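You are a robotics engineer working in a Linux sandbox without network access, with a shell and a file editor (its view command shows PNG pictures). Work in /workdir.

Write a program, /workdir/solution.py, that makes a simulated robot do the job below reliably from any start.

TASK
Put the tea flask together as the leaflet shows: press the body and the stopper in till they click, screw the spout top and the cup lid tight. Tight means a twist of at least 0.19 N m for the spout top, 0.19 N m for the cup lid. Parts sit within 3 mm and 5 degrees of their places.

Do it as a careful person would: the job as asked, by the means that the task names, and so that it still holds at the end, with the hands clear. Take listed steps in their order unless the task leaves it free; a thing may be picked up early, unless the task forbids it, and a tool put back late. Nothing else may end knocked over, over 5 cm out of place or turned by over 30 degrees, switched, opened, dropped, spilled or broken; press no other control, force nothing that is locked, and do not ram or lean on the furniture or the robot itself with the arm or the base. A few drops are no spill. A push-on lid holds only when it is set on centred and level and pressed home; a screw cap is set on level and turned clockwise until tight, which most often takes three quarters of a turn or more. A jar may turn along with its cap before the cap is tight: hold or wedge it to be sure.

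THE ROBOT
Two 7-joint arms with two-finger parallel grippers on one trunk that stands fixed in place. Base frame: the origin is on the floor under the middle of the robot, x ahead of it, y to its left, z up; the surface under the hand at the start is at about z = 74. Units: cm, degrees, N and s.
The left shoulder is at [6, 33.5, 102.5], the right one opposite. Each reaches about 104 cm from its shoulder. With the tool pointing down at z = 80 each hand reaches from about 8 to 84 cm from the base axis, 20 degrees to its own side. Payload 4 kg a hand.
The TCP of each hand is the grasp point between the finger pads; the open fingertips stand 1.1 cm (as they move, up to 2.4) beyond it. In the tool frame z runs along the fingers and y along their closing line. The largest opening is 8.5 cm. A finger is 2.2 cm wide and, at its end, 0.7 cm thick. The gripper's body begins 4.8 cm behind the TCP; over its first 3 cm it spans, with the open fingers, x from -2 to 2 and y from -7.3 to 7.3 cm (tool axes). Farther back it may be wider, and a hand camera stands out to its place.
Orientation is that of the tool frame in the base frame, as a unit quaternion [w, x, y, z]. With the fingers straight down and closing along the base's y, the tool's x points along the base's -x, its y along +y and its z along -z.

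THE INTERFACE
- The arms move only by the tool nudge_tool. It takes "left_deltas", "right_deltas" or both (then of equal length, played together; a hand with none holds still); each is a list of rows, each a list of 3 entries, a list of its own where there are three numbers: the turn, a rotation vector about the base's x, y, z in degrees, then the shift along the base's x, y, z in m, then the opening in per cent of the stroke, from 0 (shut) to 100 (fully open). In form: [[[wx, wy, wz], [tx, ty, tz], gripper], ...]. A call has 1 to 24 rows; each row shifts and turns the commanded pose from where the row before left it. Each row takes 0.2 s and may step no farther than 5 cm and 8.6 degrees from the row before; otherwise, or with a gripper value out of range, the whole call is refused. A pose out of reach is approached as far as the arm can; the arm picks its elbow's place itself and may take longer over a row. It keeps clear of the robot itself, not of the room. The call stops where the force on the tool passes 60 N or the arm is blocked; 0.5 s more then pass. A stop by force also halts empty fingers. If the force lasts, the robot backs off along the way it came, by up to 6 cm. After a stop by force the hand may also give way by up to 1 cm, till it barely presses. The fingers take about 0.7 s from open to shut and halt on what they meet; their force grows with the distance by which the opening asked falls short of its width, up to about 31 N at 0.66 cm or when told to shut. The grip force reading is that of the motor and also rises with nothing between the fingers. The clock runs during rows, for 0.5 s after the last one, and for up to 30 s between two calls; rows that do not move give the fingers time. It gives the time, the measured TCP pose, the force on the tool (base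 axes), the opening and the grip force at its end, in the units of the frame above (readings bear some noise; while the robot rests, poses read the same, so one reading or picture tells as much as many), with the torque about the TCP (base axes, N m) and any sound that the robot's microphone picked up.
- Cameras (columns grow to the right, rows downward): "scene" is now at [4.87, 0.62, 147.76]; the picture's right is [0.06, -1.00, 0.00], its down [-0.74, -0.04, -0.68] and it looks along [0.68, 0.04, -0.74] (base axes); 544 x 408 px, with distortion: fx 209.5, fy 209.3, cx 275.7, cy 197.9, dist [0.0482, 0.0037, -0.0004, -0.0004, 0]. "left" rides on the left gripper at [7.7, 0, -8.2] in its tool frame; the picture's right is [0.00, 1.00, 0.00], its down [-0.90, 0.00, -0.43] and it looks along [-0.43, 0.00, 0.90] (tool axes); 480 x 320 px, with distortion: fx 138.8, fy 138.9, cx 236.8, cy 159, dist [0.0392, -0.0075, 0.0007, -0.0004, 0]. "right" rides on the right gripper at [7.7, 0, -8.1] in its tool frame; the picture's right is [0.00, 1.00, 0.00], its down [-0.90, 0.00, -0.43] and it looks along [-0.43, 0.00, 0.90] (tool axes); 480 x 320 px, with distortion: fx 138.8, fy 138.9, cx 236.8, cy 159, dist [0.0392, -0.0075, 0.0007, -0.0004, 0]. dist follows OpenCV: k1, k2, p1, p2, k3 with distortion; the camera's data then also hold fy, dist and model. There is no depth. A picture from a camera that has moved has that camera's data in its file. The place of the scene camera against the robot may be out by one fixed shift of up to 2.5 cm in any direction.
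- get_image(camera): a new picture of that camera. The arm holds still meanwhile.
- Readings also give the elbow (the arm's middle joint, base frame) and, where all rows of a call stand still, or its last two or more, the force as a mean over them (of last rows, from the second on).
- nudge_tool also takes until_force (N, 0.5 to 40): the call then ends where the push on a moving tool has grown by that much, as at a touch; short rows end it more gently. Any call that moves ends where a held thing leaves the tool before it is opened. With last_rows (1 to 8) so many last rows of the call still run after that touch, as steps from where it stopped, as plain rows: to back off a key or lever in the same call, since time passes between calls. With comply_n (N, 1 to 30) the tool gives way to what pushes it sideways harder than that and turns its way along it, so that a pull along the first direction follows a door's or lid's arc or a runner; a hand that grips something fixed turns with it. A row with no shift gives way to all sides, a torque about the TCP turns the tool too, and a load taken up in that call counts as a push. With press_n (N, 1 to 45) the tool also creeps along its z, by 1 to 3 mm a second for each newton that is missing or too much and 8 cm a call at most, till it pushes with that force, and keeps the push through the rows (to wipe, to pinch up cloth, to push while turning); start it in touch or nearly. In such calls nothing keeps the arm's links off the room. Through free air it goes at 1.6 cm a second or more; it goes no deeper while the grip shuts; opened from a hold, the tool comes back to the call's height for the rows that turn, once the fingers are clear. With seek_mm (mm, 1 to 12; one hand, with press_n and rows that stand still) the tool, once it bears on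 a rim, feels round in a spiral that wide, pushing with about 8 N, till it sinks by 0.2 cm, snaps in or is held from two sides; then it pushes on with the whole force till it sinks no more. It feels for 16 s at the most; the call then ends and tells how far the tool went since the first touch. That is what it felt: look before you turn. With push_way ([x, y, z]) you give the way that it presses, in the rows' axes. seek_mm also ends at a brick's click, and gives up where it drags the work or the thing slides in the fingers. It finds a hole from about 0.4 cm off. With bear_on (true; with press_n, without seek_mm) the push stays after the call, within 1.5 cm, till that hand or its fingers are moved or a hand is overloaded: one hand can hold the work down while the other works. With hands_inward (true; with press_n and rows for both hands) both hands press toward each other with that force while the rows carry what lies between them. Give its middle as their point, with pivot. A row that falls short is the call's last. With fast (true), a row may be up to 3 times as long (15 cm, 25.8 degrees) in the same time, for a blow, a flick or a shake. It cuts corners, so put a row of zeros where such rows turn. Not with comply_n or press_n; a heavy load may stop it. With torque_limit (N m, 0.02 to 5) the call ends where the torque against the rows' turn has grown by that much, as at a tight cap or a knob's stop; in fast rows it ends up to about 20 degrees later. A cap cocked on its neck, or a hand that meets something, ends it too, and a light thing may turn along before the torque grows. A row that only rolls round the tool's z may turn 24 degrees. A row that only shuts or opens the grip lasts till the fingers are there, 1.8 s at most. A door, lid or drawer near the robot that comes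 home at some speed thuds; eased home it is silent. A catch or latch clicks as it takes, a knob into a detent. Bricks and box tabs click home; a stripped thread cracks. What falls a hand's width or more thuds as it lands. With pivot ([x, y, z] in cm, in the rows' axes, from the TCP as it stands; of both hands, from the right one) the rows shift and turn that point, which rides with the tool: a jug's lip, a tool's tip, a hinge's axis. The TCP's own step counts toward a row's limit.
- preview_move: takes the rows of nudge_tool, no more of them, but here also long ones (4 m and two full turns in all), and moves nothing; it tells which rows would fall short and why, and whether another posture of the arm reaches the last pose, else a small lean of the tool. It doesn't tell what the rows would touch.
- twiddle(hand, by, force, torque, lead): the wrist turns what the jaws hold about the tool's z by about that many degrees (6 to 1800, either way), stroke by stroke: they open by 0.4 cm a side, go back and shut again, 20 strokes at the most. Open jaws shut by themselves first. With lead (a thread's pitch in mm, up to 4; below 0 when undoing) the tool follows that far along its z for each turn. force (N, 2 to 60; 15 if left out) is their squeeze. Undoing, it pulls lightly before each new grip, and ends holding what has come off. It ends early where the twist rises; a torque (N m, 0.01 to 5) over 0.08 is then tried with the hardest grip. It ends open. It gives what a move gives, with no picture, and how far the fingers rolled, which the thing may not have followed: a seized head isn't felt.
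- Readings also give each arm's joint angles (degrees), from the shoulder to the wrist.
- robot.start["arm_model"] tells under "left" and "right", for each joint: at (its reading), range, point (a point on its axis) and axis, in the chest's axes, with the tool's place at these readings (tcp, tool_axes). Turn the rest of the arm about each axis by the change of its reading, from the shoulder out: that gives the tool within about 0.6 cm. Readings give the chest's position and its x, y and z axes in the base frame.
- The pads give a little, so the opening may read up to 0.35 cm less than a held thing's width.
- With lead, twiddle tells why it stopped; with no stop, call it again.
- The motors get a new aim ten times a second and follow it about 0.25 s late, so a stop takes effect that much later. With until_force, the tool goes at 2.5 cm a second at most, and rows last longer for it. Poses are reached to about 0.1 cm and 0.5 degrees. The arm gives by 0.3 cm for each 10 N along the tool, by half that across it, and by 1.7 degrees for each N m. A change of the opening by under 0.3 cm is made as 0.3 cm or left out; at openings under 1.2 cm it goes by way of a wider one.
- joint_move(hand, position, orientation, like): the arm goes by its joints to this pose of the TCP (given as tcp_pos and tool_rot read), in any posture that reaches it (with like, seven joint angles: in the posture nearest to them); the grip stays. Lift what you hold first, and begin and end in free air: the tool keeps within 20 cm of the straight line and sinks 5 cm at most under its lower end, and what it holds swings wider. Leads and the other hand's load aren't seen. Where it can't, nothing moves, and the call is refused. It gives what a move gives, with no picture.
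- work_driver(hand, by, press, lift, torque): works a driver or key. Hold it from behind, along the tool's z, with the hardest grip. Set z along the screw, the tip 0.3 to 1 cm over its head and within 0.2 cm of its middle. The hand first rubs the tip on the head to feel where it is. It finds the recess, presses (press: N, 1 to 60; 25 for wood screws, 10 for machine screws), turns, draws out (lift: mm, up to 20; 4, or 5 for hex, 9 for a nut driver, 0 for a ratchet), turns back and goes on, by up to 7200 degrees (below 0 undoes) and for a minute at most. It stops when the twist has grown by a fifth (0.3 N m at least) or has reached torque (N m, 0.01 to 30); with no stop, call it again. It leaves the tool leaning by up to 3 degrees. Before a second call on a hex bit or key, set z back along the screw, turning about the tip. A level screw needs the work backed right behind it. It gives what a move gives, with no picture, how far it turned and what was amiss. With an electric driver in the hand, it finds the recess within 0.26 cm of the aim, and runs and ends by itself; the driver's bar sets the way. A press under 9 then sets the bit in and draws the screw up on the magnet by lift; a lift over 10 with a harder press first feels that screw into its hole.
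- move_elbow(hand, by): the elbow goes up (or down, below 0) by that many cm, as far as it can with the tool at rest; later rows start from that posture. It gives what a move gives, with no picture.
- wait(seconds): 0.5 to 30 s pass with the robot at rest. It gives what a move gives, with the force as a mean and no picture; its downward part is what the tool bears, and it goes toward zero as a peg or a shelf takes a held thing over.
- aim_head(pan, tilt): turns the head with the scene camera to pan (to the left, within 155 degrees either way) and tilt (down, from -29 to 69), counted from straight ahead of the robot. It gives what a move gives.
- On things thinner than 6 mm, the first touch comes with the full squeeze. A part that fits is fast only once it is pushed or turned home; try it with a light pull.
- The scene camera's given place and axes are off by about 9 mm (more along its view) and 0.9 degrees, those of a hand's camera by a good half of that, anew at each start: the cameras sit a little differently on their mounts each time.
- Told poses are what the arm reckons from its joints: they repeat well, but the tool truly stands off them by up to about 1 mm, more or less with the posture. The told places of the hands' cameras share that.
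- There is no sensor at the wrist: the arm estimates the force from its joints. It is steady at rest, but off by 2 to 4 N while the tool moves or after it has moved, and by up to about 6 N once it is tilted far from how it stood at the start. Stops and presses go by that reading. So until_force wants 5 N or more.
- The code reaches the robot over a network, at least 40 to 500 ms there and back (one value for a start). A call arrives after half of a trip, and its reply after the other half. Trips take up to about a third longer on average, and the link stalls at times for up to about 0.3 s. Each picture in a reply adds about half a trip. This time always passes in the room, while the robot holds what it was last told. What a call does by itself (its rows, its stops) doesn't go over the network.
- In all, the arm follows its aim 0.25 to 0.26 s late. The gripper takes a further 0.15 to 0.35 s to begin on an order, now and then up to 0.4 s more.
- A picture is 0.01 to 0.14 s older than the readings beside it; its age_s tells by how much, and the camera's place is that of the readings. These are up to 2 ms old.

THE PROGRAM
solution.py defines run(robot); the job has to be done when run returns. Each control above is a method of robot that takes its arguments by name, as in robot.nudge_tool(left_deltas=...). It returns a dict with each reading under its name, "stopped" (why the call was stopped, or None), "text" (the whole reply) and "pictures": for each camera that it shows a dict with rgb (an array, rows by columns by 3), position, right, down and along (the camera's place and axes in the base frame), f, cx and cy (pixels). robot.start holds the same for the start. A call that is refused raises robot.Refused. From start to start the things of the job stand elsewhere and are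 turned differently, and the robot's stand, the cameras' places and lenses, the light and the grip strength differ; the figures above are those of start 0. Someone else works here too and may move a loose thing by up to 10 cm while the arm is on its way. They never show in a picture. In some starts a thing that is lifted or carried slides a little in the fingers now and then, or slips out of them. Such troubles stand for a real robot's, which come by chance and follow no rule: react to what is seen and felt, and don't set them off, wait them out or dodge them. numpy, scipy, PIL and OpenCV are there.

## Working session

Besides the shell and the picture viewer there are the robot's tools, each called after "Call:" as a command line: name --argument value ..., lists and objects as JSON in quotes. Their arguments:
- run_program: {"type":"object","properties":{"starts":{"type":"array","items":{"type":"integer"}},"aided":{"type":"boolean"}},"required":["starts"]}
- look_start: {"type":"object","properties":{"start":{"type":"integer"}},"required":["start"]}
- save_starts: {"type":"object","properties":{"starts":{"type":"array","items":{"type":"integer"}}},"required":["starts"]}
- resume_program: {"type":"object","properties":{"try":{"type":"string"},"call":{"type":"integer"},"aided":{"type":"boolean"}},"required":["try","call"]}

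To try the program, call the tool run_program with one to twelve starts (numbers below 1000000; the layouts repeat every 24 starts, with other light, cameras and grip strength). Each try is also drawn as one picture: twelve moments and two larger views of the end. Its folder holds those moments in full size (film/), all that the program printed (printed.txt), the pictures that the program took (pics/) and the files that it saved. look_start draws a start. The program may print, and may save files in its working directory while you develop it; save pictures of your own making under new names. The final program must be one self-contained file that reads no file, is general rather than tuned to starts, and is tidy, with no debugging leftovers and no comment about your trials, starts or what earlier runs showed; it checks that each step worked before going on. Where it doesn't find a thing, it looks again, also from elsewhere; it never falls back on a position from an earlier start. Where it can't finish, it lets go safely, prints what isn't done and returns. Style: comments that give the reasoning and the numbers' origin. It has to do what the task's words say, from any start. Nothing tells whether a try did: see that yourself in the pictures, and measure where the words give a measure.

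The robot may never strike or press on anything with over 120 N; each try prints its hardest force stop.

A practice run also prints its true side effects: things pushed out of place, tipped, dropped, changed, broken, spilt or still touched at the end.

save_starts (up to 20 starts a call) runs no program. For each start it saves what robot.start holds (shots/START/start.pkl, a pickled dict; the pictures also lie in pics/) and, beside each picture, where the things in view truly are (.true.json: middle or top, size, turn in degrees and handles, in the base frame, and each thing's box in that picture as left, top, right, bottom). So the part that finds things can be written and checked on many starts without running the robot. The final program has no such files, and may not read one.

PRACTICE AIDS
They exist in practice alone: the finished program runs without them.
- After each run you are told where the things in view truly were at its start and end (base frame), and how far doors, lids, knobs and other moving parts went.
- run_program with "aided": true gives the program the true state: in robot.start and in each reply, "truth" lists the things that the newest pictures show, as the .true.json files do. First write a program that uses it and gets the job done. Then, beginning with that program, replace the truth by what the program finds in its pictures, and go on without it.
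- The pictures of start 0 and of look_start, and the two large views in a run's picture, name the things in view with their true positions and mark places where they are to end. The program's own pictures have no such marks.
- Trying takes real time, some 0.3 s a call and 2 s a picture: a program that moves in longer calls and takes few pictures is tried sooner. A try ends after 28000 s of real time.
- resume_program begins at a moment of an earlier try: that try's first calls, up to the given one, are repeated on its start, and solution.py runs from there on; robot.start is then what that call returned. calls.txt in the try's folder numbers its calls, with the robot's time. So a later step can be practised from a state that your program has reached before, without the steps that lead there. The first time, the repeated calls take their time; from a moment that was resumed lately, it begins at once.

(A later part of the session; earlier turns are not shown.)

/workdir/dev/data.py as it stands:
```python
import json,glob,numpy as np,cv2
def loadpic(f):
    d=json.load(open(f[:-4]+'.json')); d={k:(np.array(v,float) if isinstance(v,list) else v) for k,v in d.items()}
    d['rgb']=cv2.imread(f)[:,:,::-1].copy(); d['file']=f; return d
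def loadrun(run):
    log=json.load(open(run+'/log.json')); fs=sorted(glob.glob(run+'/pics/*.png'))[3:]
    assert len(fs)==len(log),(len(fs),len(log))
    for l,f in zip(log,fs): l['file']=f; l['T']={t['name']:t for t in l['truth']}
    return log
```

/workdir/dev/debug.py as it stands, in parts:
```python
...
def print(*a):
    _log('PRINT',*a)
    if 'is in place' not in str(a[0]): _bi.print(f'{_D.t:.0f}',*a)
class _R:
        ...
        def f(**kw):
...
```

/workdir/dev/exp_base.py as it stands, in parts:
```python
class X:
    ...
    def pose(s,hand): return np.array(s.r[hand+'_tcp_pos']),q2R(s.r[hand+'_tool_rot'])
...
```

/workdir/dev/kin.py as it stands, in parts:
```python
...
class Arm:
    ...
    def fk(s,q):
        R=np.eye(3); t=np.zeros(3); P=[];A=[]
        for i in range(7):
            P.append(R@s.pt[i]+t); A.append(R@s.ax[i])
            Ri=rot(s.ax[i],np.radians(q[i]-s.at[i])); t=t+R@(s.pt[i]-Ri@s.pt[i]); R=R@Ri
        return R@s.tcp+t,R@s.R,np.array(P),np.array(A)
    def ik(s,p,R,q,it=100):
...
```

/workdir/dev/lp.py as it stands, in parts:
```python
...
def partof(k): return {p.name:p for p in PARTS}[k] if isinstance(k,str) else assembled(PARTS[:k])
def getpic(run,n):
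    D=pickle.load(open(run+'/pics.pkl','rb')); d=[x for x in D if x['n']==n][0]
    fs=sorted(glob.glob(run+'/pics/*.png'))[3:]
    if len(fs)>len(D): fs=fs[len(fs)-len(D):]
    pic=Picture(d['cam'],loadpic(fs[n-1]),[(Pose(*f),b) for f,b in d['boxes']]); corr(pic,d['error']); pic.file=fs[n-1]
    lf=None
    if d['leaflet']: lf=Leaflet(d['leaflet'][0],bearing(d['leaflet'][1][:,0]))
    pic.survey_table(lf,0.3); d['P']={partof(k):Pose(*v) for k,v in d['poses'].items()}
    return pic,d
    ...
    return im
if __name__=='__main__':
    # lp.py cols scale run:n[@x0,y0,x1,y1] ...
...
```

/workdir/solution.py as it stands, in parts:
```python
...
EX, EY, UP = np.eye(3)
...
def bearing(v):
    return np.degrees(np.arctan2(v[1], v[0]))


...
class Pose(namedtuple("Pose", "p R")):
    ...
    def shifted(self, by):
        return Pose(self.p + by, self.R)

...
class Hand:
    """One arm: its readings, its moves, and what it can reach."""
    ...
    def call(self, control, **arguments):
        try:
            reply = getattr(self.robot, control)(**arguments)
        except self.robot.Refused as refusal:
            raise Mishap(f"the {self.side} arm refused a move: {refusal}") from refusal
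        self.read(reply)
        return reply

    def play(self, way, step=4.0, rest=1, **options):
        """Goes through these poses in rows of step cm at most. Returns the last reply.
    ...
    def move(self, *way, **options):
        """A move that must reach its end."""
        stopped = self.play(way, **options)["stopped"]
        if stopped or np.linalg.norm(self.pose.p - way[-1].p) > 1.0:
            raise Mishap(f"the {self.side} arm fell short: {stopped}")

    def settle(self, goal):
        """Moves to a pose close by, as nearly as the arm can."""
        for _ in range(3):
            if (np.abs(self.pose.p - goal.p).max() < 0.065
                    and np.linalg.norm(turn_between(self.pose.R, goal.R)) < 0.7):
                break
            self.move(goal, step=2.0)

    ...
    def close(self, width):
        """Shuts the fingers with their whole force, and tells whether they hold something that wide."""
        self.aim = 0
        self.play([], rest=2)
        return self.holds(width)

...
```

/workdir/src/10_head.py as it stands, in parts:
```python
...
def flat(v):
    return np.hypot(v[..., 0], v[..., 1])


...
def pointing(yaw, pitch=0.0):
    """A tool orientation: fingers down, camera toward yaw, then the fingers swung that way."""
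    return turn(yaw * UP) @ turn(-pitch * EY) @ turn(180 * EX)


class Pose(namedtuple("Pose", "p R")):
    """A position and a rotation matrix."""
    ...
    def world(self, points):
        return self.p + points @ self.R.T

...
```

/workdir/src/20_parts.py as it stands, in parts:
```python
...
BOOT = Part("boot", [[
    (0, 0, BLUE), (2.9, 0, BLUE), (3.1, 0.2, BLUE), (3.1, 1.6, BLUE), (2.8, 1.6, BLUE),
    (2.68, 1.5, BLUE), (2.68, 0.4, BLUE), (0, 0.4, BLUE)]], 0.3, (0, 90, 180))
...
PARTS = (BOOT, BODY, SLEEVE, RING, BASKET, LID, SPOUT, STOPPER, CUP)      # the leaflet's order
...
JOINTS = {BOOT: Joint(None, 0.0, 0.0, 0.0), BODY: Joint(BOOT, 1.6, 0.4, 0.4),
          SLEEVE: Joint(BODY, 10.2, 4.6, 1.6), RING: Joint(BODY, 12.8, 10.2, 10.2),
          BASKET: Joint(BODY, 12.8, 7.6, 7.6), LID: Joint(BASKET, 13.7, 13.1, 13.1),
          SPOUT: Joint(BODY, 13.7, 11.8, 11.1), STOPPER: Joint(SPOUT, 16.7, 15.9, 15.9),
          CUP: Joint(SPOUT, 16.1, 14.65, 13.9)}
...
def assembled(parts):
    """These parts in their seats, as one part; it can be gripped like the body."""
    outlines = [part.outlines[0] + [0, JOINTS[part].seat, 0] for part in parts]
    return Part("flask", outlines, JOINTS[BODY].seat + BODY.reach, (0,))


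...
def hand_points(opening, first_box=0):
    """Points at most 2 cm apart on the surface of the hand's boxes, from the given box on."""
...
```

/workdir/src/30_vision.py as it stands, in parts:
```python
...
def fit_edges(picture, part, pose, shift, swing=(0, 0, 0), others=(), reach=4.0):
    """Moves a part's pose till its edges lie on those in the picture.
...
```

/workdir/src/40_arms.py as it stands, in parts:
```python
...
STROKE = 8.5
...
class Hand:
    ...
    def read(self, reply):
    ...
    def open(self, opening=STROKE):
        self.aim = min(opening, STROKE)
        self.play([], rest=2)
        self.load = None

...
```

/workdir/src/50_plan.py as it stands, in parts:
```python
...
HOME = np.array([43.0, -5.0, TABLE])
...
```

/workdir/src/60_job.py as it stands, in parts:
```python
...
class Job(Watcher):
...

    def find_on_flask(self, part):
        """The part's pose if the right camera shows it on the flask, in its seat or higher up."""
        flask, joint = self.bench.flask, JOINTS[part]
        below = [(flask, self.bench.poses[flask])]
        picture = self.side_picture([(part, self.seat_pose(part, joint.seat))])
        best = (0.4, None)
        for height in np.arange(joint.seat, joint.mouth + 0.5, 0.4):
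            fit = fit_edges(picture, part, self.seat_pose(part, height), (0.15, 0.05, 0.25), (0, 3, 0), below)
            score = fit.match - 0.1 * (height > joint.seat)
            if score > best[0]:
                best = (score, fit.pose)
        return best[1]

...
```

```bash
cd /workdir; cat dev/kin.py; cat dev/ed.py; cat dev/vt.py | head -40
```

```text
import numpy as np
from scipy.spatial.transform import Rotation as Ro
def q2R(q): return Ro.from_quat([q[1],q[2],q[3],q[0]]).as_matrix()
def R2q(R):
    x,y,z,w=Ro.from_matrix(R).as_quat(); return [float(w),float(x),float(y),float(z)]
def frame(z,x):
    z=np.array(z,float); z/=np.linalg.norm(z); x=np.array(x,float); x-=z*(x@z); x/=np.linalg.norm(x)
    return np.column_stack([x,np.cross(z,x),z])
def rot(a,t):
    K=np.array([[0,-a[2],a[1]],[a[2],0,-a[0]],[-a[1],a[0],0]]); return np.eye(3)+np.sin(t)*K+(1-np.cos(t))*K@K
class Arm:
    def __init__(s,start,hand):
        m=start['arm_model'][hand]; C=np.array(start['chest axes']).T; c=np.array(start['chest position'])
        s.at=np.array(m['at']); s.rng=np.array(m['range']); s.pt=np.array(m['point'])@C.T+c
        s.ax=np.array(m['axis'])@C.T; s.ax/=np.linalg.norm(s.ax,axis=1)[:,None]
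        s.tcp=C@np.array(m['tcp'])+c; s.R=C@np.array(m['tool_axes']).T
    def fk(s,q):
        R=np.eye(3); t=np.zeros(3); P=[];A=[]
        for i in range(7):
            P.append(R@s.pt[i]+t); A.append(R@s.ax[i])
            Ri=rot(s.ax[i],np.radians(q[i]-s.at[i])); t=t+R@(s.pt[i]-Ri@s.pt[i]); R=R@Ri
        return R@s.tcp+t,R@s.R,np.array(P),np.array(A)
    def ik(s,p,R,q,it=100):
        q=np.array(q,float)
        for k in range(it):
            pp,RR,P,A=s.fk(q)
            e=np.r_[p-pp,30*Ro.from_matrix(R@RR.T).as_rotvec()]
            J=np.vstack([np.cross(A,pp-P).T,30*A.T])
            Ji=J.T@np.linalg.inv(J@J.T+4*np.eye(6))
            mid=s.rng.mean(1); half=(s.rng[:,1]-s.rng[:,0])/2
            u=(q-mid)/half
            n=-0.3*u**5*(k<it-10)
            dq=Ji@e+(np.eye(7)-np.linalg.pinv(J)@J)@n
            dq*=min(1,0.3/np.abs(dq).max())
            q=np.clip(q+np.degrees(dq),s.rng[:,0],s.rng[:,1])
        return q,np.linalg.norm(e)
def sub(f,*pairs):
    f='/workdir/src/'+f+'.py' if '/' not in f else f
    s=open(f).read()
    for a,b in zip(pairs[::2],pairs[1::2]):
        assert s.count(a)==1,(f,s.count(a),a[:70])
        s=s.replace(a,b)
    open(f,'w').write(s)
def between(f,a,b,new):
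    f='/workdir/src/'+f+'.py' if '/' not in f else f
    s=open(f).read(); assert s.count(a)==1,(f,s.count(a),a)
    i=s.index(a); j=s.index(b,i+1) if b else len(s)
    open(f,'w').write(s[:i]+new+s[j:])
import sys,glob,json,numpy as np,cv2
sys.path.insert(0,'/workdir/dev')
src=''.join(open(f).read() for f in sorted(glob.glob('/workdir/src/*.py')))
exec(compile(src,'sol','exec'))
from data import loadpic,loadrun
NM={'flask boot':BOOT,'flask body':BODY,'cork sleeve':SLEEVE,'carry ring':RING,'tea basket':BASKET,'strainer lid':LID,'spout top':SPOUT,'stopper':STOPPER,'cup lid':CUP}
def q2R(q): return Rotation.from_quat([q[1],q[2],q[3],q[0]]).as_matrix()
def truepose(t):
    P=NM[t['name']]; c=np.array(t['centre'])
    R=leaning(t['yaw'],t['tilt'])
    if P is RING: c=c-1.55*heading(t['yaw'])
    return Pose(c-R@P.middle,R)
CAM=Pose(np.array([7.7,0,-8.15]),np.column_stack([[0,1,0],[-.9028,0,-.43],[-.43,0,.9028]]))
def overlay(pic,items,scale=6,size=None,others=()):
    part,pose=items[0][:2]
    c=pic.project(pose.world(part.middle)); s=size or int(max(14,1.25*np.linalg.norm(part.hull-part.middle,axis=1).max()/pic.pixel_size(pose.world(part.middle))))
    k=300/(2*s)
    M=np.array([[k,0,-k*(c[0]-s)],[0,k,-k*(c[1]-s)]])
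    im=cv2.warpAffine(pic.rgb,M,(300,300),flags=cv2.INTER_CUBIC).clip(0,255); im=(255*(im/255)**0.8).astype(np.uint8)
    for it,col in zip(items,[(0,255,0),(255,0,255),(255,255,0)]):
        pts,uv,n,w,sh=visible_edges(pic,it[0],it[1],others)
        for u in uv: cv2.circle(im,tuple(int(x) for x in (16*(M@[*u,1]))),12,col,-1,cv2.LINE_AA,4)
    return im
def sheet(ims,cols,out='/workdir/tmp/a.png'):
    while len(ims)%cols: ims.append(np.zeros_like(ims[0]))
    cv2.imwrite(out,np.vstack([np.hstack(ims[i:i+cols]) for i in range(0,len(ims),cols)])[:,:,::-1])
def label(im,t):
    cv2.putText(im,t,(3,14),0,0.5,(0,0,0),3); cv2.putText(im,t,(3,14),0,0.5,(255,255,0),1); return im
def boxes_from(l,own):
    out=[]
    for h in ('left','right'):
        b=hand_boxes(l[h+'_grip_width'])
        out.append((Pose(np.array(l[h+'_tcp_pos']),q2R(l[h+'_tool_rot'])),b[:-4] if h==own else b))
    return out
import pickle,os
GW={'flask boot':6.2,'cork sleeve':5.9,'carry ring':5.4,'tea basket':4.2,'strainer lid':1.2,'spout top':5.5,'stopper':2.4,'cup lid':5.5,'flask body':5.2}
def corr(pic,c): pic.pose=pic.told@Pose(np.array(c[:3]),turn(np.array(c[3:])))
def entries(run):
    """(picture, list of (part, true pose, held), tag)"""
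    out=[]
```

```bash
cd /workdir; cat > tmp/j1.py <<'E'
exec(open('dev/vt.py').read())
from kin import Arm
s=pickle.load(open('shots/1/start.pkl','rb')); A=Arm(s,'right')
def sweep(q0,q1,show=False):
    worst=1e9; low=1e9; rows=[]
    for t in np.linspace(0,1,21):
        q=np.array(q0)+t*(np.array(q1)-q0); p,R,P,_=A.fk(q)
        pts=Pose(p,R).world(hand_points(STROKE))
        d=np.maximum(flat(pts-HOME)-3.1,pts[:,2]-92.7).min()
        rows.append((t,p,d,pts[:,2].min(),pts[:,1].max(),pts[:,1].min()))
        if show: print(round(t,2),p.round(1),round(d,1),round(pts[:,2].min(),1),pts[:,1].max().round(1),pts[:,1].min().round(1))
    return min(r[2] for r in rows).round(1),min(r[3] for r in rows).round(1),max(r[4] for r in rows).round(1),min(r[5] for r in rows).round(1)
print(sweep([-31,48,-13,115,114,-88,-19],[-9,18,2,124,5,68,8],True))
for lp in [(43,-17,101),(43,-25,101),(43,-25,108),(43,-30,108),(43,-25,112)]:
  for hp,pitch in [((22.5,-39,91),-30),((22.5,-39,100),-30),((40,-39,105),0),((45,-39,105),0)]:
    q0,e0=A.ik(np.array(lp,float),pointing(90,90),[-31,48,-13,115,114,-88,-19])
    q1,e1=A.ik(np.array(hp,float),pointing(0,pitch),[-9,18,2,124,5,68,8])
    print(lp,hp,q0.round(),q1.round(),round(e0+e1,1),sweep(q0,q1))
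E
python3 tmp/j1.py
```

```text
0.0 [ 43.4 -17.  101.2] 8.4 95.8 -15.9 -50.0
0.05 [ 47.3 -17.   98.6] 7.1 94.1 -15.2 -50.4
0.1 [ 50.9 -17.8  96.2] 7.8 92.6 -15.4 -50.8
0.15 [ 54.3 -19.4  93.9] 10.2 91.2 -16.4 -51.0
0.2 [ 57.2 -21.7  91.8] 13.1 89.6 -18.3 -51.1
0.25 [ 59.5 -24.6  90. ] 15.9 87.5 -20.8 -51.0
0.3 [ 61.  -27.9  88.5] 18.9 85.8 -23.8 -50.8
0.35 [ 61.9 -31.5  87.1] 21.9 84.3 -26.6 -50.5
0.4 [ 61.9 -35.1  86. ] 24.5 83.1 -29.5 -50.0
0.45 [ 61.  -38.6  85.2] 26.0 82.2 -32.1 -49.4
0.5 [ 59.4 -41.8  84.5] 27.3 81.5 -33.7 -49.1
0.55 [ 57.  -44.6  84.1] 28.5 81.1 -35.1 -51.5
0.6 [ 54.  -46.8  83.8] 28.5 80.9 -36.3 -53.6
0.65 [ 50.5 -48.4  83.8] 28.1 80.9 -36.2 -55.1
0.7 [ 46.5 -49.2  83.9] 27.8 81.3 -35.9 -55.8
0.75 [ 42.3 -49.2  84.3] 27.5 81.9 -35.6 -55.8
0.8 [ 38.  -48.4  84.9] 27.4 82.6 -35.5 -55.1
0.85 [ 33.7 -46.9  85.9] 27.2 83.7 -35.3 -53.6
0.9 [ 29.6 -44.7  87.2] 27.1 85.1 -35.2 -51.6
0.95 [ 25.7 -41.9  88.9] 27.0 87.1 -33.8 -49.0
1.0 [ 22.2 -38.7  91. ] 26.5 89.5 -31.3 -46.0
(np.float64(7.1), np.float64(80.9), np.float64(-15.2), np.float64(-55.8))
(43, -17, 101) (22.5, -39, 91) [-45.  53. -33. 115. 121. -74. -26.] [-11.  18.  -0. 124.   6.  68.   7.] 0.0 (np.float64(7.0), np.float64(79.2), np.float64(-15.1), np.float64(-55.3))
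(43, -17, 101) (22.5, -39, 100) [-45.  53. -33. 115. 121. -74. -26.] [ -8.   9.   3. 115.   5.  86.  10.] 0.0 (np.float64(7.2), np.float64(83.3), np.float64(-15.2), np.float64(-59.2))
(43, -17, 101) (40, -39, 105) [-45.  53. -33. 115. 121. -74. -26.] [ -9.   6.   1. 100.  -0.  75.  10.] 0.0 (np.float64(7.3), np.float64(89.2), np.float64(-15.4), np.float64(-58.6))
(43, -17, 101) (45, -39, 105) [-45.  53. -33. 115. 121. -74. -26.] [-8. 12.  1. 92. -0. 76.  9.] 0.0 (np.float64(7.4), np.float64(88.6), np.float64(-15.5), np.float64(-59.0))
(43, -25, 101) (22.5, -39, 91) [-53.  55. -32. 108. 130. -83. -32.] [-11.  18.  -0. 124.   6.  68.   7.] 0.0 (np.float64(14.5), np.float64(80.5), np.float64(-22.1), np.float64(-58.0))
(43, -25, 101) (22.5, -39, 100) [-53.  55. -32. 108. 130. -83. -32.] [ -8.   9.   3. 115.   5.  86.  10.] 0.0 (np.float64(14.7), np.float64(85.6), np.float64(-22.7), np.float64(-61.9))
(43, -25, 101) (40, -39, 105) [-53.  55. -32. 108. 130. -83. -32.] [ -9.   6.   1. 100.  -0.  75.  10.] 0.0 (np.float64(14.9), np.float64(91.8), np.float64(-23.0), np.float64(-61.7))
(43, -25, 101) (45, -39, 105) [-53.  55. -32. 108. 130. -83. -32.] [-8. 12.  1. 92. -0. 76.  9.] 0.0 (np.float64(15.0), np.float64(91.3), np.float64(-23.1), np.float64(-62.3))
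(43, -25, 108) (22.5, -39, 91) [-59.  49. -43. 107. 130. -83. -43.] [-11.  18.  -0. 124.   6.  68.   7.] 0.0 (np.float64(14.2), np.float64(82.4), np.float64(-21.7), np.float64(-58.0))
(43, -25, 108) (22.5, -39, 100) [-59.  49. -43. 107. 130. -83. -43.] [ -8.   9.   3. 115.   5.  86.  10.] 0.0 (np.float64(14.4), np.float64(89.3), np.float64(-22.1), np.float64(-61.0))
(43, -25, 108) (40, -39, 105) [-59.  49. -43. 107. 130. -83. -43.] [ -9.   6.   1. 100.  -0.  75.  10.] 0.0 (np.float64(14.7), np.float64(98.5), np.float64(-22.6), np.float64(-60.7))
(43, -25, 108) (45, -39, 105) [-59.  49. -43. 107. 130. -83. -43.] [-8. 12.  1. 92. -0. 76.  9.] 0.0 (np.float64(14.8), np.float64(98.2), np.float64(-22.8), np.float64(-61.2))
(43, -30, 108) (22.5, -39, 91) [-64.  51. -43. 101. 135. -88. -47.] [-11.  18.  -0. 124.   6.  68.   7.] 0.0 (np.float64(18.5), np.float64(82.8), np.float64(-25.8), np.float64(-63.0))
(43, -30, 108) (22.5, -39, 100) [-64.  51. -43. 101. 135. -88. -47.] [ -8.   9.   3. 115.   5.  86.  10.] 0.0 (np.float64(19.1), np.float64(90.2), np.float64(-26.4), np.float64(-63.0))
(43, -30, 108) (40, -39, 105) [-64.  51. -43. 101. 135. -88. -47.] [ -9.   6.   1. 100.  -0.  75.  10.] 0.0 (np.float64(19.4), np.float64(100.1), np.float64(-26.9), np.float64(-63.0))
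(43, -30, 108) (45, -39, 105) [-64.  51. -43. 101. 135. -88. -47.] [-8. 12.  1. 92. -0. 76.  9.] 0.0 (np.float64(19.5), np.float64(99.5), np.float64(-27.2), np.float64(-63.0))
(43, -25, 112) (22.5, -39, 91) [-63.  46. -49. 106. 130. -83. -50.] [-11.  18.  -0. 124.   6.  68.   7.] 0.0 (np.float64(15.1), np.float64(83.3), np.float64(-21.5), np.float64(-58.0))
(43, -25, 112) (22.5, -39, 100) [-63.  46. -49. 106. 130. -83. -50.] [ -8.   9.   3. 115.   5.  86.  10.] 0.0 (np.float64(15.1), np.float64(90.6), np.float64(-21.8), np.float64(-60.5))
(43, -25, 112) (40, -39, 105) [-63.  46. -49. 106. 130. -83. -50.] [ -9.   6.   1. 100.  -0.  75.  10.] 0.0 (np.float64(15.7), np.float64(100.2), np.float64(-22.3), np.float64(-60.1))
(43, -25, 112) (45, -39, 105) [-63.  46. -49. 106. 130. -83. -50.] [-8. 12.  1. 92. -0. 76.  9.] 0.0 (np.float64(16.1), np.float64(99.7), np.float64(-22.6), np.float64(-60.6))
```

```bash
cd /workdir; ls runs/019_start4/film; python3 dev/lp.py 2 2 019_start4:110 019_start4:107 019_start4:100 019_start4:102; tail -8 runs/019_start4/calls.txt | cut -c1-300
```

```text
00_0s.png
01_46s.png
02_95s.png
03_125s.png
04_178s.png
05_251s.png
06_360s.png
07_466s.png
08_647s.png
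09_759s.png
10_945s.png
11_1102s.png
456 1081.5 s nudge_tool
457 1081.5 s get_image
458 1087.1 s nudge_tool
459 1088.7 s nudge_tool
460 1090.2 s nudge_tool
461 1092.4 s nudge_tool
462 1101.0 s joint_move
463 1102.0 s nudge_tool
```

View /workdir/tmp/a.png

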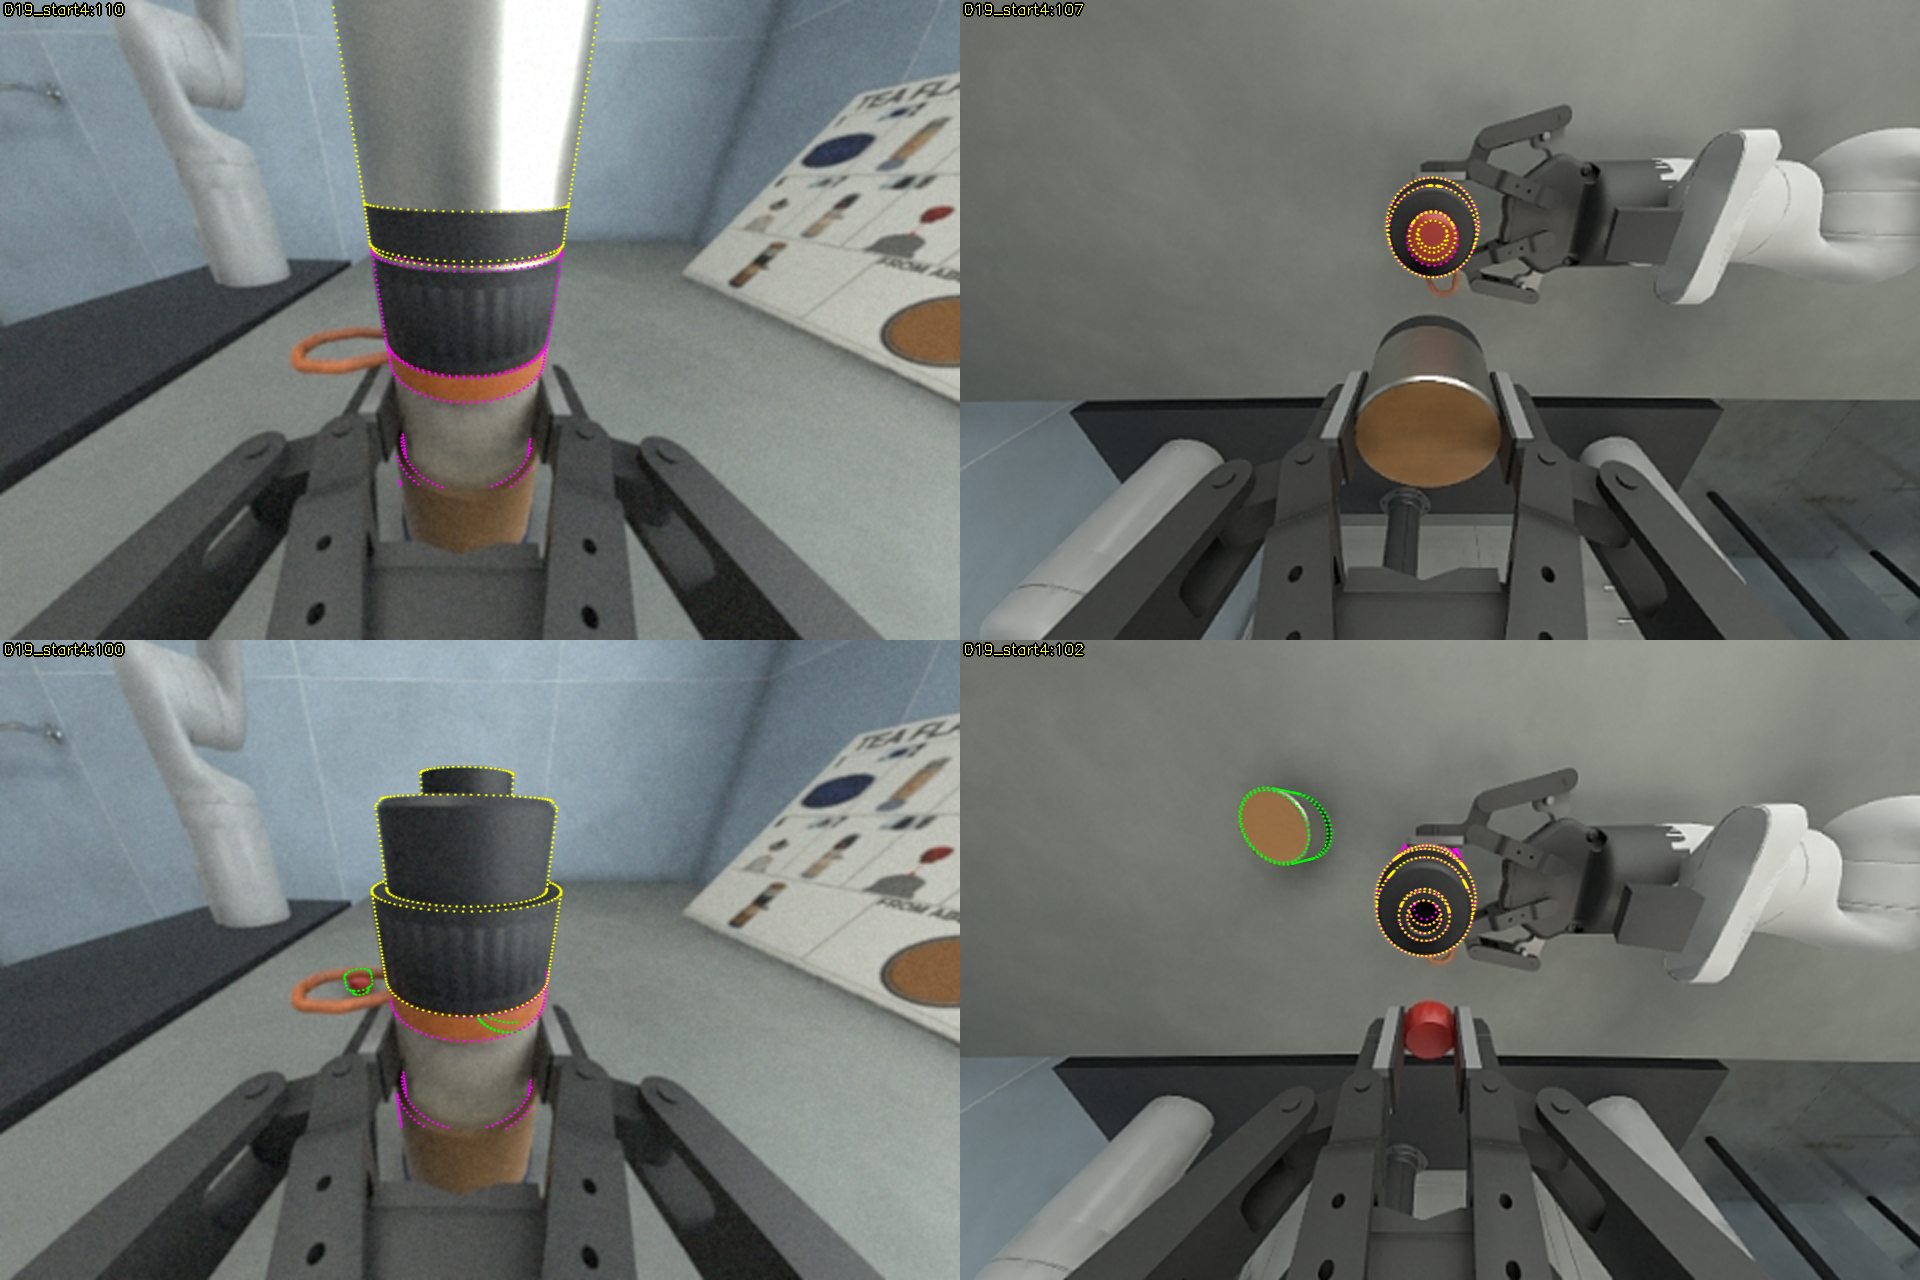

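```bash
cd /workdir; cat > dev/exp9.py <<'E'

def run(robot):
    L,Rr=Hand(robot,'left'),Hand(robot,'right')
    Rr.aim=0
    def show(tag,cams=('scene',)):
        for c in cams:
            rep=robot.get_image(camera=c)
        print(tag,[(t['name'][:9],t['centre'],t['tilt']) for t in rep.get('truth',[]) if t['name'] in('flask body','cup lid','carry ring')])
    for h in (L,Rr): pass
    show('start')
    L.move(L.pose.shifted(np.array([-5,20,2.0])),L.home,step=3.6); show('left home')
    Rr.open(); show('open',('right','scene'))
    Rr.move(Rr.pose.shifted(-5*EY),step=1.5); show('back',('right','scene'))
    x,y,z=Rr.pose.p
    r=Rr.play([Rr.pose.shifted((101 - z) * UP), Pose(np.array([x, y - 6, 101]), Rr.pose.R)]); print('heard' in r['text']); show('up',('right','scene'))
    robot.wait(seconds=2); show('wait')
    x, y, z, w = Rotation.from_matrix(Rr.home.R).as_quat().tolist()
    r=robot.joint_move(hand='right',position=Rr.home.p.tolist(),orientation=[w,x,y,z],like=[-9, 18, 0, 124, 0, 68, 9]); print(r['text']); show('swing')
_H=Hand.__init__
def _i(s,robot,side):
    if 'left_tcp_pos' not in robot.start: robot.start.update(robot.wait(seconds=0.5))
    _H(s,robot,side)
Hand.__init__=_i
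E
cat src/10* src/20* src/30* src/40* dev/exp9.py > solution.py; python3 -c "exec(open('solution.py').read())"
```

```text
(no output)
```

Call:
resume_program --try "019_start4" --call 456 --aided true

```text
start 4: the program ran to its end; ended at 1107 s after 16 calls; force stops 0; side effects: none; picture: runs/020_start4/film.png
truly, at the start (base frame, cm): flask boot middle [60.5, 5.6, 74.8], turned 75.0 degrees; cork sleeve middle [59.3, 40.4, 76.4], turned -79.0 degrees; carry ring middle [72.1, 7.4, 74.4], turned -123.0 degrees; tea basket middle [71.3, -5.2, 77.0], turned -70.0 degrees; strainer lid middle [56.1, -24.1, 75.0], turned -63.0 degrees; flask body middle [56.2, 18.9, 76.6], turned 14.0 degrees; spout top middle [66.8, 28.4, 76.8], turned 82.0 degrees; stopper middle [38.6, 4.7, 75.0], turned -123.0 degrees; cup lid middle [61.5, -12.1, 76.4], turned 24.0 degrees; leaflet middle [90.6, 16.7, 87.3], turned -92.0 degrees
truly, at the end (base frame, cm): flask boot middle [43.2, -5.0, 74.8], turned 77.0 degrees; cork sleeve middle [43.2, -5.0, 78.0], turned -82.0 degrees; carry ring middle [41.7, -5.3, 84.6], turned -169.0 degrees; tea basket middle [69.6, -2.9, 76.0], turned 92.0 degrees; strainer lid middle [43.0, -5.0, 75.9], turned 25.0 degrees; flask body middle [43.2, -5.0, 80.6], turned -79.0 degrees; spout top middle [43.2, -5.0, 87.9], turned 86.0 degrees; stopper middle [43.2, -5.0, 91.0], turned -75.0 degrees; cup lid middle [43.2, -5.0, 90.3], turned 108.0 degrees
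start [('carry rin', [41.8, -5.4, 84.6], 0), ('flask bod', [43.2, -5.0, 80.6], 0), ('cup lid', [43.3, -5.0, 90.3], 0)]
left home [('carry rin', [41.8, -5.4, 84.6], 0), ('flask bod', [43.2, -5.0, 80.6], 0), ('cup lid', [43.3, -5.0, 90.3], 0)]
open [('carry rin', [41.7, -5.3, 84.6], 0), ('flask bod', [43.2, -5.0, 80.6], 0), ('cup lid', [43.2, -5.0, 90.3], 0)]
back [('carry rin', [41.7, -5.3, 84.6], 0), ('flask bod', [43.2, -5.0, 80.6], 0), ('cup lid', [43.2, -5.0, 90.3], 0)]
False
up [('carry rin', [41.7, -5.3, 84.6], 0), ('flask bod', [43.2, -5.0, 80.6], 0), ('cup lid', [43.2, -5.0, 90.3], 0)]
wait [('carry rin', [41.7, -5.3, 84.6], 0), ('flask bod', [43.2, -5.0, 80.6], 0), ('cup lid', [43.2, -5.0, 90.3], 0)]
t: 1106.6
left_tcp_pos: [22.51, 38.84, 91.11]
left_tool_rot: [0.0, 0.966, 0.002, -0.259]
left_force: [0.7, 0.1, -0.6]
left_ft_torque: [0.04, 0.36, 0.14]
left_grip_width: 8.5
left_finger_force: 0.1
left_joint angles: [-9.6, 17.9, 1.3, 123.6, 5.4, 68.2, 7.4]
left_elbow: [18.69, 35.69, 142.5]
right_tcp_pos: [22.52, -39.0, 91.03]
right_tool_rot: [0.001, 0.966, 0.002, -0.259]
right_force: [1.8, 0.2, 0.2]
right_ft_torque: [-0.14, 0.17, 0.04]
right_grip_width: 8.5
right_finger_force: 0.1
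right_joint angles: [-8.9, 18.1, 2.1, 123.6, 5.5, 68.0, 7.9]
right_elbow: [18.9, -35.59, 142.48]
chest position: [-0.01, 0.02, 102.46]
chest axes: [[1.0, 0.0, 0.0], [0.0, 1.0, 0.0], [0.0, 0.0, 1.0]]
head pan, tilt: [-0.1, 52.0]
swing [('carry rin', [41.7, -5.3, 84.6], 0), ('flask bod', [43.2, -5.0, 80.6], 0), ('cup lid', [43.2, -5.0, 90.3], 0)]
```

```bash
cd /workdir; cat > dev/exp9.py <<'E'

def run(robot):
    L,Rr=Hand(robot,'left'),Hand(robot,'right')
    Rr.aim=0
    def show(tag,cams=('scene',)):
        for c in cams:
            rep=robot.get_image(camera=c)
        print(tag,[(t['name'][:9],t['centre'],t['tilt']) for t in rep.get('truth',[]) if t['name'] in('flask body','cup lid')])
    def jm(goal,like):
        x, y, z, w = Rotation.from_matrix(goal.R).as_quat().tolist()
        t0=robot.wait(seconds=0.5)['t']
        r=Rr.call('joint_move',hand='right',position=goal.p.tolist(),orientation=[w,x,y,z],like=like); print(round(r['t']-t0,1),[round(q) for q in r['right_joint angles']],'heard' in r['text'],r['stopped'])
    L.move(L.pose.shifted(np.array([-5,20,2.0])),L.home,step=3.6)
    Rr.open()
    Rr.move(Rr.pose.shifted(-5*EY),step=1.5)
    x,y,z=Rr.pose.p
    top=Pose(np.array([x, y - 6, 101]), Rr.pose.R)
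    r=Rr.play([Rr.pose.shifted((101 - z) * UP), top])
    for k in range(4):
        jm(Rr.home,[-9, 18, 0, 124, 0, 68, 9]); show('home')
        jm(top,[-31,48,-13,115,114,-88,-19]); show('top')
    hi=Pose(np.array([43,-25.7,108.]),top.R); dn=Pose(np.array([52,-39,108.]),pointing(0))
    Rr.move(hi); print(Rr.call('wait',seconds=0.5)['right_joint angles'])
    for k in range(2):
        jm(dn,[-8,20,0,80,0,80,8]); show('dn')
        jm(hi,[-42,45,-10,107,125,-100,-30]); show('hi')
_H=Hand.__init__
def _i(s,robot,side):
    if 'left_tcp_pos' not in robot.start: robot.start.update(robot.wait(seconds=0.5))
    _H(s,robot,side)
Hand.__init__=_i
E
cat src/10* src/20* src/30* src/40* dev/exp9.py > solution.py; python3 -c "exec(open('solution.py').read())"
```

```text
(no output)
```

Call:
resume_program --try "019_start4" --call 456 --aided true

```text
start 4: the program ran to its end; ended at 1224 s after 42 calls; force stops 0; side effects: none; picture: runs/021_start4/film.png
truly, at the start (base frame, cm): flask boot middle [60.5, 5.6, 74.8], turned 75.0 degrees; cork sleeve middle [59.3, 40.4, 76.4], turned -79.0 degrees; carry ring middle [72.1, 7.4, 74.4], turned -123.0 degrees; tea basket middle [71.3, -5.2, 77.0], turned -70.0 degrees; strainer lid middle [56.1, -24.1, 75.0], turned -63.0 degrees; flask body middle [56.2, 18.9, 76.6], turned 14.0 degrees; spout top middle [66.8, 28.4, 76.8], turned 82.0 degrees; stopper middle [38.6, 4.7, 75.0], turned -123.0 degrees; cup lid middle [61.5, -12.1, 76.4], turned 24.0 degrees; leaflet middle [90.6, 16.7, 87.3], turned -92.0 degrees
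truly, at the end (base frame, cm): flask boot middle [43.2, -5.0, 74.8], turned 77.0 degrees; cork sleeve middle [43.2, -5.0, 78.0], turned -82.0 degrees; carry ring middle [41.7, -5.3, 84.6], turned -169.0 degrees; tea basket middle [69.6, -2.9, 76.0], turned 92.0 degrees; flask body middle [43.2, -5.0, 80.6], turned -79.0 degrees; spout top middle [43.2, -5.0, 87.9], turned 86.0 degrees; cup lid middle [43.2, -5.0, 90.3], turned 108.0 degrees
8.6 [-8, 18, 3, 124, 5, 68, 8] False None
home [('flask bod', [43.2, -5.0, 80.6], 0), ('cup lid', [43.2, -5.0, 90.3], 0)]
8.6 [-31, 48, -14, 115, 114, -87, -20] False None
top [('flask bod', [43.2, -5.0, 80.6], 0), ('cup lid', [43.2, -5.0, 90.3], 0)]
9.0 [-8, 18, 4, 124, 5, 68, 8] False None
home [('flask bod', [43.2, -5.0, 80.6], 0), ('cup lid', [43.2, -5.0, 90.3], 0)]
9.4 [-31, 48, -14, 115, 114, -87, -21] False None
top [('flask bod', [43.2, -5.0, 80.6], 0), ('cup lid', [43.2, -5.0, 90.3], 0)]
8.5 [-8, 18, 4, 124, 5, 68, 9] False None
home [('flask bod', [43.2, -5.0, 80.6], 0), ('cup lid', [43.2, -5.0, 90.3], 0)]
8.6 [-30, 48, -13, 115, 114, -88, -20] False None
top [('flask bod', [43.2, -5.0, 80.6], 0), ('cup lid', [43.2, -5.0, 90.3], 0)]
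8.5 [-8, 18, 3, 124, 5, 68, 8] False None
home [('flask bod', [43.2, -5.0, 80.6], 0), ('cup lid', [43.2, -5.0, 90.3], 0)]
9.6 [-31, 48, -14, 115, 114, -87, -21] False None
top [('flask bod', [43.2, -5.0, 80.6], 0), ('cup lid', [43.2, -5.0, 90.3], 0)]
[-40.6, 40.5, -11.5, 107.3, 121.1, -100.4, -32.0]
10.8 [-9, 21, -2, 74, 1, 85, 7] False None
dn [('flask bod', [43.2, -5.0, 80.6], 0), ('cup lid', [43.2, -5.0, 90.3], 0)]
10.9 [-40, 40, -11, 107, 121, -101, -32] False None
hi [('flask bod', [43.2, -5.0, 80.6], 0), ('cup lid', [43.2, -5.0, 90.3], 0)]
10.0 [-8, 21, 0, 74, 0, 84, 8] False None
dn [('flask bod', [43.2, -5.0, 80.6], 0), ('cup lid', [43.2, -5.0, 90.3], 0)]
10.0 [-41, 40, -12, 107, 121, -100, -32] False None
hi [('flask bod', [43.2, -5.0, 80.6], 0), ('cup lid', [43.2, -5.0, 90.3], 0)]
```

```bash
cd /workdir; cat > dev/exp9.py <<'E'

def run(robot):
    L,Rr=Hand(robot,'left'),Hand(robot,'right')
    Rr.aim=0
    def tr(tag):
        rep=robot.get_image(camera='right')
        print(tag,[(t['name'][:5],t['centre'],t['yaw'],t['tilt']) for t in rep.get('truth',[]) if t['name'] in('flask body','cup lid','spout top')])
    def say(r): print([l for l in r['text'].split('\n') if not l.startswith(('t:','right_','chest','head','left_elbow','left_tool','left_finger'))])
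    L.aim=7
    goal=Pose(np.array([43.2,-5.0,92.15]),pointing(0))
    L.move(goal.shifted(8*UP)); L.move(goal,step=1); L.settle(goal); tr('before')
    L.close(5.45)
    r=robot.wait(seconds=1); print(r['left_ft_torque'],r['right_ft_torque'])
    def rot(a):
        r=L.call('nudge_tool',left_deltas=[[[0,0,a],[0,0,0],0]]+[[[0,0,0],[0,0,0],0]]*3)
        print(a,round(bearing(L.pose.R[:,0]),1),r['left_ft_torque'][2],r['right_ft_torque'][2],[l for l in r['text'].split('\n') if 'heard' in l])
    for k in range(10): rot(1.0)
    tr('undone')
    for k in range(22): rot(-1.0)
    tr('tight')
    for k in range(12): rot(-4.0)
    tr('over')
    L.open(6.4)
    say(L.call('twiddle',hand='left',by=-1000,force=25,torque=1.5,lead=-3.5)); tr('off')
_H=Hand.__init__
def _i(s,robot,side):
    if 'left_tcp_pos' not in robot.start: robot.start.update(robot.wait(seconds=0.5))
    _H(s,robot,side)
Hand.__init__=_i
E
cat src/10* src/20* src/30* src/40* dev/exp9.py > solution.py; python3 -c "exec(open('solution.py').read())"
```

```text
(no output)
```

Call:
resume_program --try "019_start4" --call 456 --aided true

```text
start 4: the program ran to its end; ended at 1217 s after 55 calls; force stops 0; side effects: fl body is still touched; fl cup is still touched; picture: runs/022_start4/film.png
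truly, at the start (base frame, cm): flask boot middle [60.5, 5.6, 74.8], turned 75.0 degrees; cork sleeve middle [59.3, 40.4, 76.4], turned -79.0 degrees; carry ring middle [72.1, 7.4, 74.4], turned -123.0 degrees; tea basket middle [71.3, -5.2, 77.0], turned -70.0 degrees; strainer lid middle [56.1, -24.1, 75.0], turned -63.0 degrees; flask body middle [56.2, 18.9, 76.6], turned 14.0 degrees; spout top middle [66.8, 28.4, 76.8], turned 82.0 degrees; stopper middle [38.6, 4.7, 75.0], turned -123.0 degrees; cup lid middle [61.5, -12.1, 76.4], turned 24.0 degrees; leaflet middle [90.6, 16.7, 87.3], turned -92.0 degrees
truly, at the end (base frame, cm): flask boot middle [43.2, -5.0, 74.8], turned 71.0 degrees; cork sleeve middle [43.3, -5.1, 78.0], turned -89.0 degrees; carry ring middle [41.9, -4.3, 84.7], turned 148.0 degrees; tea basket middle [69.6, -2.9, 76.0], turned 92.0 degrees; flask body middle [43.2, -5.1, 80.7], turned -121.0 degrees; spout top middle [43.3, -5.1, 88.0], turned 50.0 degrees; cup lid middle [43.2, -5.1, 91.7], turned 96.0 degrees
before [('flask', [43.2, -5.0, 80.6], -79.0, 0), ('spout', [43.3, -5.0, 87.9], 86.0, 0), ('cup l', [43.3, -5.0, 90.3], 108.0, 0)]
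[-0.09, 0.14, 0.04] [-0.2, -0.08, 0.05]
1.0 0.7 -0.15 0.21 []
1.0 1.7 -0.26 0.38 []
1.0 2.6 -0.27 0.38 []
1.0 3.6 -0.28 0.35 []
1.0 4.6 -0.22 0.28 []
1.0 5.6 -0.29 0.38 []
1.0 6.5 -0.24 0.3 []
1.0 7.5 -0.28 0.35 []
1.0 8.5 -0.22 0.36 []
1.0 9.4 -0.17 0.34 []
undone [('flask', [43.2, -5.0, 80.6], -78.0, 0), ('spout', [43.3, -5.0, 87.9], 89.0, 0), ('cup l', [43.3, -5.0, 90.3], 118.0, 0)]
-1.0 9.1 0.03 -0.02 []
-1.0 8.4 0.25 -0.37 []
-1.0 7.7 0.47 -0.6 []
-1.0 6.8 0.5 -0.61 []
-1.0 5.8 0.5 -0.62 []
-1.0 4.8 0.5 -0.64 []
-1.0 3.9 0.47 -0.62 []
-1.0 2.9 0.43 -0.6 []
-1.0 1.7 0.4 -0.6 []
-1.0 0.7 0.44 -0.59 []
-1.0 -0.2 0.47 -0.61 []
-1.0 -0.9 0.65 -0.88 []
-1.0 -1.7 0.78 -1.12 []
-1.0 -2.6 0.74 -1.07 []
-1.0 -3.8 0.72 -1.06 []
-1.0 -4.9 0.67 -0.99 []
-1.0 -6.0 0.61 -0.96 []
-1.0 -7.1 0.6 -0.93 []
-1.0 -8.1 0.58 -0.87 []
-1.0 -9.1 0.52 -0.84 []
-1.0 -10.0 0.53 -0.82 []
-1.0 -11.6 0.33 -0.6 []
tight [('flask', [43.3, -5.0, 80.6], -79.0, 0), ('spout', [43.3, -5.0, 87.9], 86.0, 0), ('cup l', [43.3, -5.0, 90.3], 108.0, 0)]
-4.0 -14.9 0.44 -0.87 []
-4.0 -18.3 0.9 -1.12 []
-4.0 -22.3 0.82 -1.13 []
-4.0 -27.1 0.64 -0.98 []
-4.0 -30.9 0.44 -0.87 []
-4.0 -35.4 0.17 -0.44 []
-4.0 -39.0 0.51 -0.75 []
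-4.0 -42.5 0.86 -1.06 []
-4.0 -46.9 0.68 -0.84 []
-4.0 -50.7 0.58 -0.74 []
-4.0 -55.0 0.42 -0.58 []
-4.0 -59.5 0.24 -0.35 []
over [('flask', [43.3, -5.1, 80.6], -121.0, 0), ('spout', [43.3, -5.2, 87.9], 44.0, 0), ('cup l', [43.3, -5.2, 90.3], 66.0, 0)]
['left_tcp_pos: [43.2, -5.07, 93.61]', 'left_force: [1.0, 1.9, -2.3]', 'left_ft_torque: [-0.22, 0.19, -0.02]', 'left_grip_width: 5.42', 'left_joint angles: [71.4, 40.8, 47.2, 78.9, -29.8, 73.0, -172.6]', 'fingers rolled: -750.0', 'strokes: 5', 'stopped: it has come off its thread and is still held']
off [('flask', [43.2, -5.1, 80.7], -121.0, 0), ('spout', [43.3, -5.1, 88.0], 50.0, 0), ('cup l', [43.2, -5.1, 91.7], 96.0, 0)]
```

```bash
cd /workdir; sed -n '/c324   record tea/,/c347 SET/p' runs/019_start4/log.txt | grep -v '   \. ' | cut -c1-150; cat > tmp/f1.py <<'E'
exec(open('dev/lp.py').read().split("if __name__")[0])
for run in sorted(glob.glob('runs/01[5-9]_*')):
    if not os.path.exists(run+'/pics.pkl'): continue
    D=pickle.load(open(run+'/pics.pkl','rb'))
    for d in D:
        fs=[f for f in d['fits'] if f[0]=='find_on_flask']
        if not fs: continue
        pic,d=getpic(run,d['n']); pic.pose=Pose(*fs[0][6]); part=partof(fs[0][1]); i=PARTS.index(part)
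        fl=[(P,q) for P,q in d['P'].items() if P.name=='flask' or P is BOOT][0]; base=fl[1]
        out=[]
        for k in (i,i+1):
            if k>8: continue
            P=PARTS[k]; j=JOINTS[P]; below=[(assembled(PARTS[:k]),base)]; res=[]
            for h in np.arange(j.seat,j.mouth+0.5,0.4):
                fit=fit_edges(pic,P,base.shifted(h*UP),(0.15,0.05,0.25),(0,3,0),below)
                res.append((round(fit.match,2),round(fit.pose.p[2]-74-j.seat,2)))
            out.append(f'{P.name[:8]:8s} seat{res[0]} best{max(res)}'.replace('np.float64',''))
        print(run[5:],d['n'],' | '.join(out))
E
python3 tmp/f1.py
```

```text
 716.2 c324   record tea basket [52.11 19.38 75.73] 86 2.0 err[0.   0.1  0.04] tilt86
 719.4 c327   pic 77 left call 327
 719.4 c327     locate tea basket 0.52 D21 err[0.13 0.05 0.04] tilt86
 719.4 c327     locate cup lid 0.63 D24 err[ 0.1  -0.04  0.  ] tilt0
 719.4 c327     locate spout top 0.82 D25 err[ 0.04 -0.01 -0.  ] tilt0
 719.4 c327 PICK tea basket left [58.02 14.77 77.28] [-38. -30.] 1.6
 723.4 c329   pic 78 left call 329
 723.4 c329     locate tea basket none
 723.4 c329   LOSE tea basket [54.63 17.45 75.94] [54.5 17.4 75.9]
 723.4 c329 PRINT the tea basket isn't where it was
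 728.0 c330 SEARCH tea basket [54.63 17.45 75.94] [54.5 17.4 75.9]
 730.7 c332   pic 79 left call 332
 737.2 c334   pic 80 left call 334
 737.2 c334   record tea basket [52.92 20.03 75.73] 86 0.3 err[0.61 0.52 0.04] tilt86
 737.2 c334 PICK tea basket left [58.23 14.92 77.28] [-44. -30.] 1.4
 741.1 c336   pic 81 left call 336
 741.1 c336     locate tea basket none
 741.1 c336   LOSE tea basket [55.11 17.92 75.94] [54.5 17.4 75.9]
 741.1 c336 PRINT the tea basket isn't where it was
 745.7 c337 SEARCH tea basket [55.11 17.92 75.94] [54.5 17.4 75.9]
 748.3 c339   pic 82 left call 339
 754.8 c341   pic 83 left call 341
 754.8 c341   record tea basket [52.67 19.78 75.73] 86 0.3 err[0.35 0.25 0.04] tilt86
 754.8 c341 PICK tea basket left [57.94 14.63 77.28] [-44. -30.] 1.4
 759.2 c343   pic 84 left call 343
 759.2 c343     locate tea basket 0.46 D21 err[0.14 0.03 0.04] tilt86
 768.0 c347 SET [55.5 17.5 74. ] 0 [62. 56.]
019_start2 38 body     seat((0.54), (0.07)) best((0.54), (0.07)) | cork sle seat((0.37), (0.09)) best((0.37), (0.14))
019_start2 43 cork sle seat((0.55), (-0.09)) best((0.57), (-0.07)) | carry ri seat((0.26), (0.18)) best((0.27), (1.88))
019_start2 49 carry ri seat((0.6), (0.02)) best((0.6), (0.02)) | tea bask seat((0.27), (0.08)) best((0.27), (0.08))
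019_start2 54 tea bask seat((0.48), (-0.05)) best((0.48), (-0.05)) | strainer seat((0.26), (0.07)) best((0.26), (0.07))
019_start4 33 body     seat((0.51), (0.01)) best((0.51), (0.01)) | cork sle seat((0.33), (0.13)) best((0.33), (0.13))
019_start4 38 cork sle seat((0.63), (-0.01)) best((0.63), (-0.01)) | carry ri seat((0.27), (0.19)) best((0.32), (1.91))
019_start4 44 carry ri seat((0.64), (-0.02)) best((0.64), (-0.02)) | tea bask seat((0.27), (0.09)) best((0.27), (0.09))
019_start4 49 tea bask seat((0.26), (0.08)) best((0.26), (0.08)) | strainer seat((0.1), (0.01)) best((0.13), (0.7))
019_start4 63 tea bask seat((0.24), (0.1)) best((0.24), (0.1)) | strainer seat((0.09), (-0.01)) best((0.1), (0.7))
019_start4 73 tea bask seat((0.24), (0.06)) best((0.24), (0.06)) | strainer seat((0.14), (0.14)) best((0.14), (0.14))
019_start4 90 tea bask seat((0.52), (0.05)) best((0.52), (0.05)) | strainer seat((0.19), (0.01)) best((0.23), (0.65))
019_start4 95 strainer seat((0.45), (0.03)) best((0.45), (0.03)) | spout to seat((0.14), (-0.11)) best((0.14), (-0.11))
019_start4 100 spout to seat((0.69), (-0.02)) best((0.69), (-0.02)) | stopper  seat((0.12), (-0.01)) best((0.12), (-0.01))
019_start4 105 stopper  seat((0.56), (-0.03)) best((0.56), (-0.03)) | cup lid  seat((0.18), (0.0)) best((0.18), (2.01))
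019_start4 110 cup lid  seat((0.57), (0.12)) best((0.57), (0.12))
019_start5 38 body     seat((0.64), (0.03)) best((0.64), (0.03)) | cork sle seat((0.35), (0.08)) best((0.35), (0.12))
019_start7 32 body     seat((0.56), (0.13)) best((0.57), (0.13)) | cork sle seat((0.36), (0.13)) best((0.36), (0.13))
019_start7 37 cork sle seat((0.68), (-0.02)) best((0.68), (-0.02)) | carry ri seat((0.27), (0.25)) best((0.33), (1.97))
```

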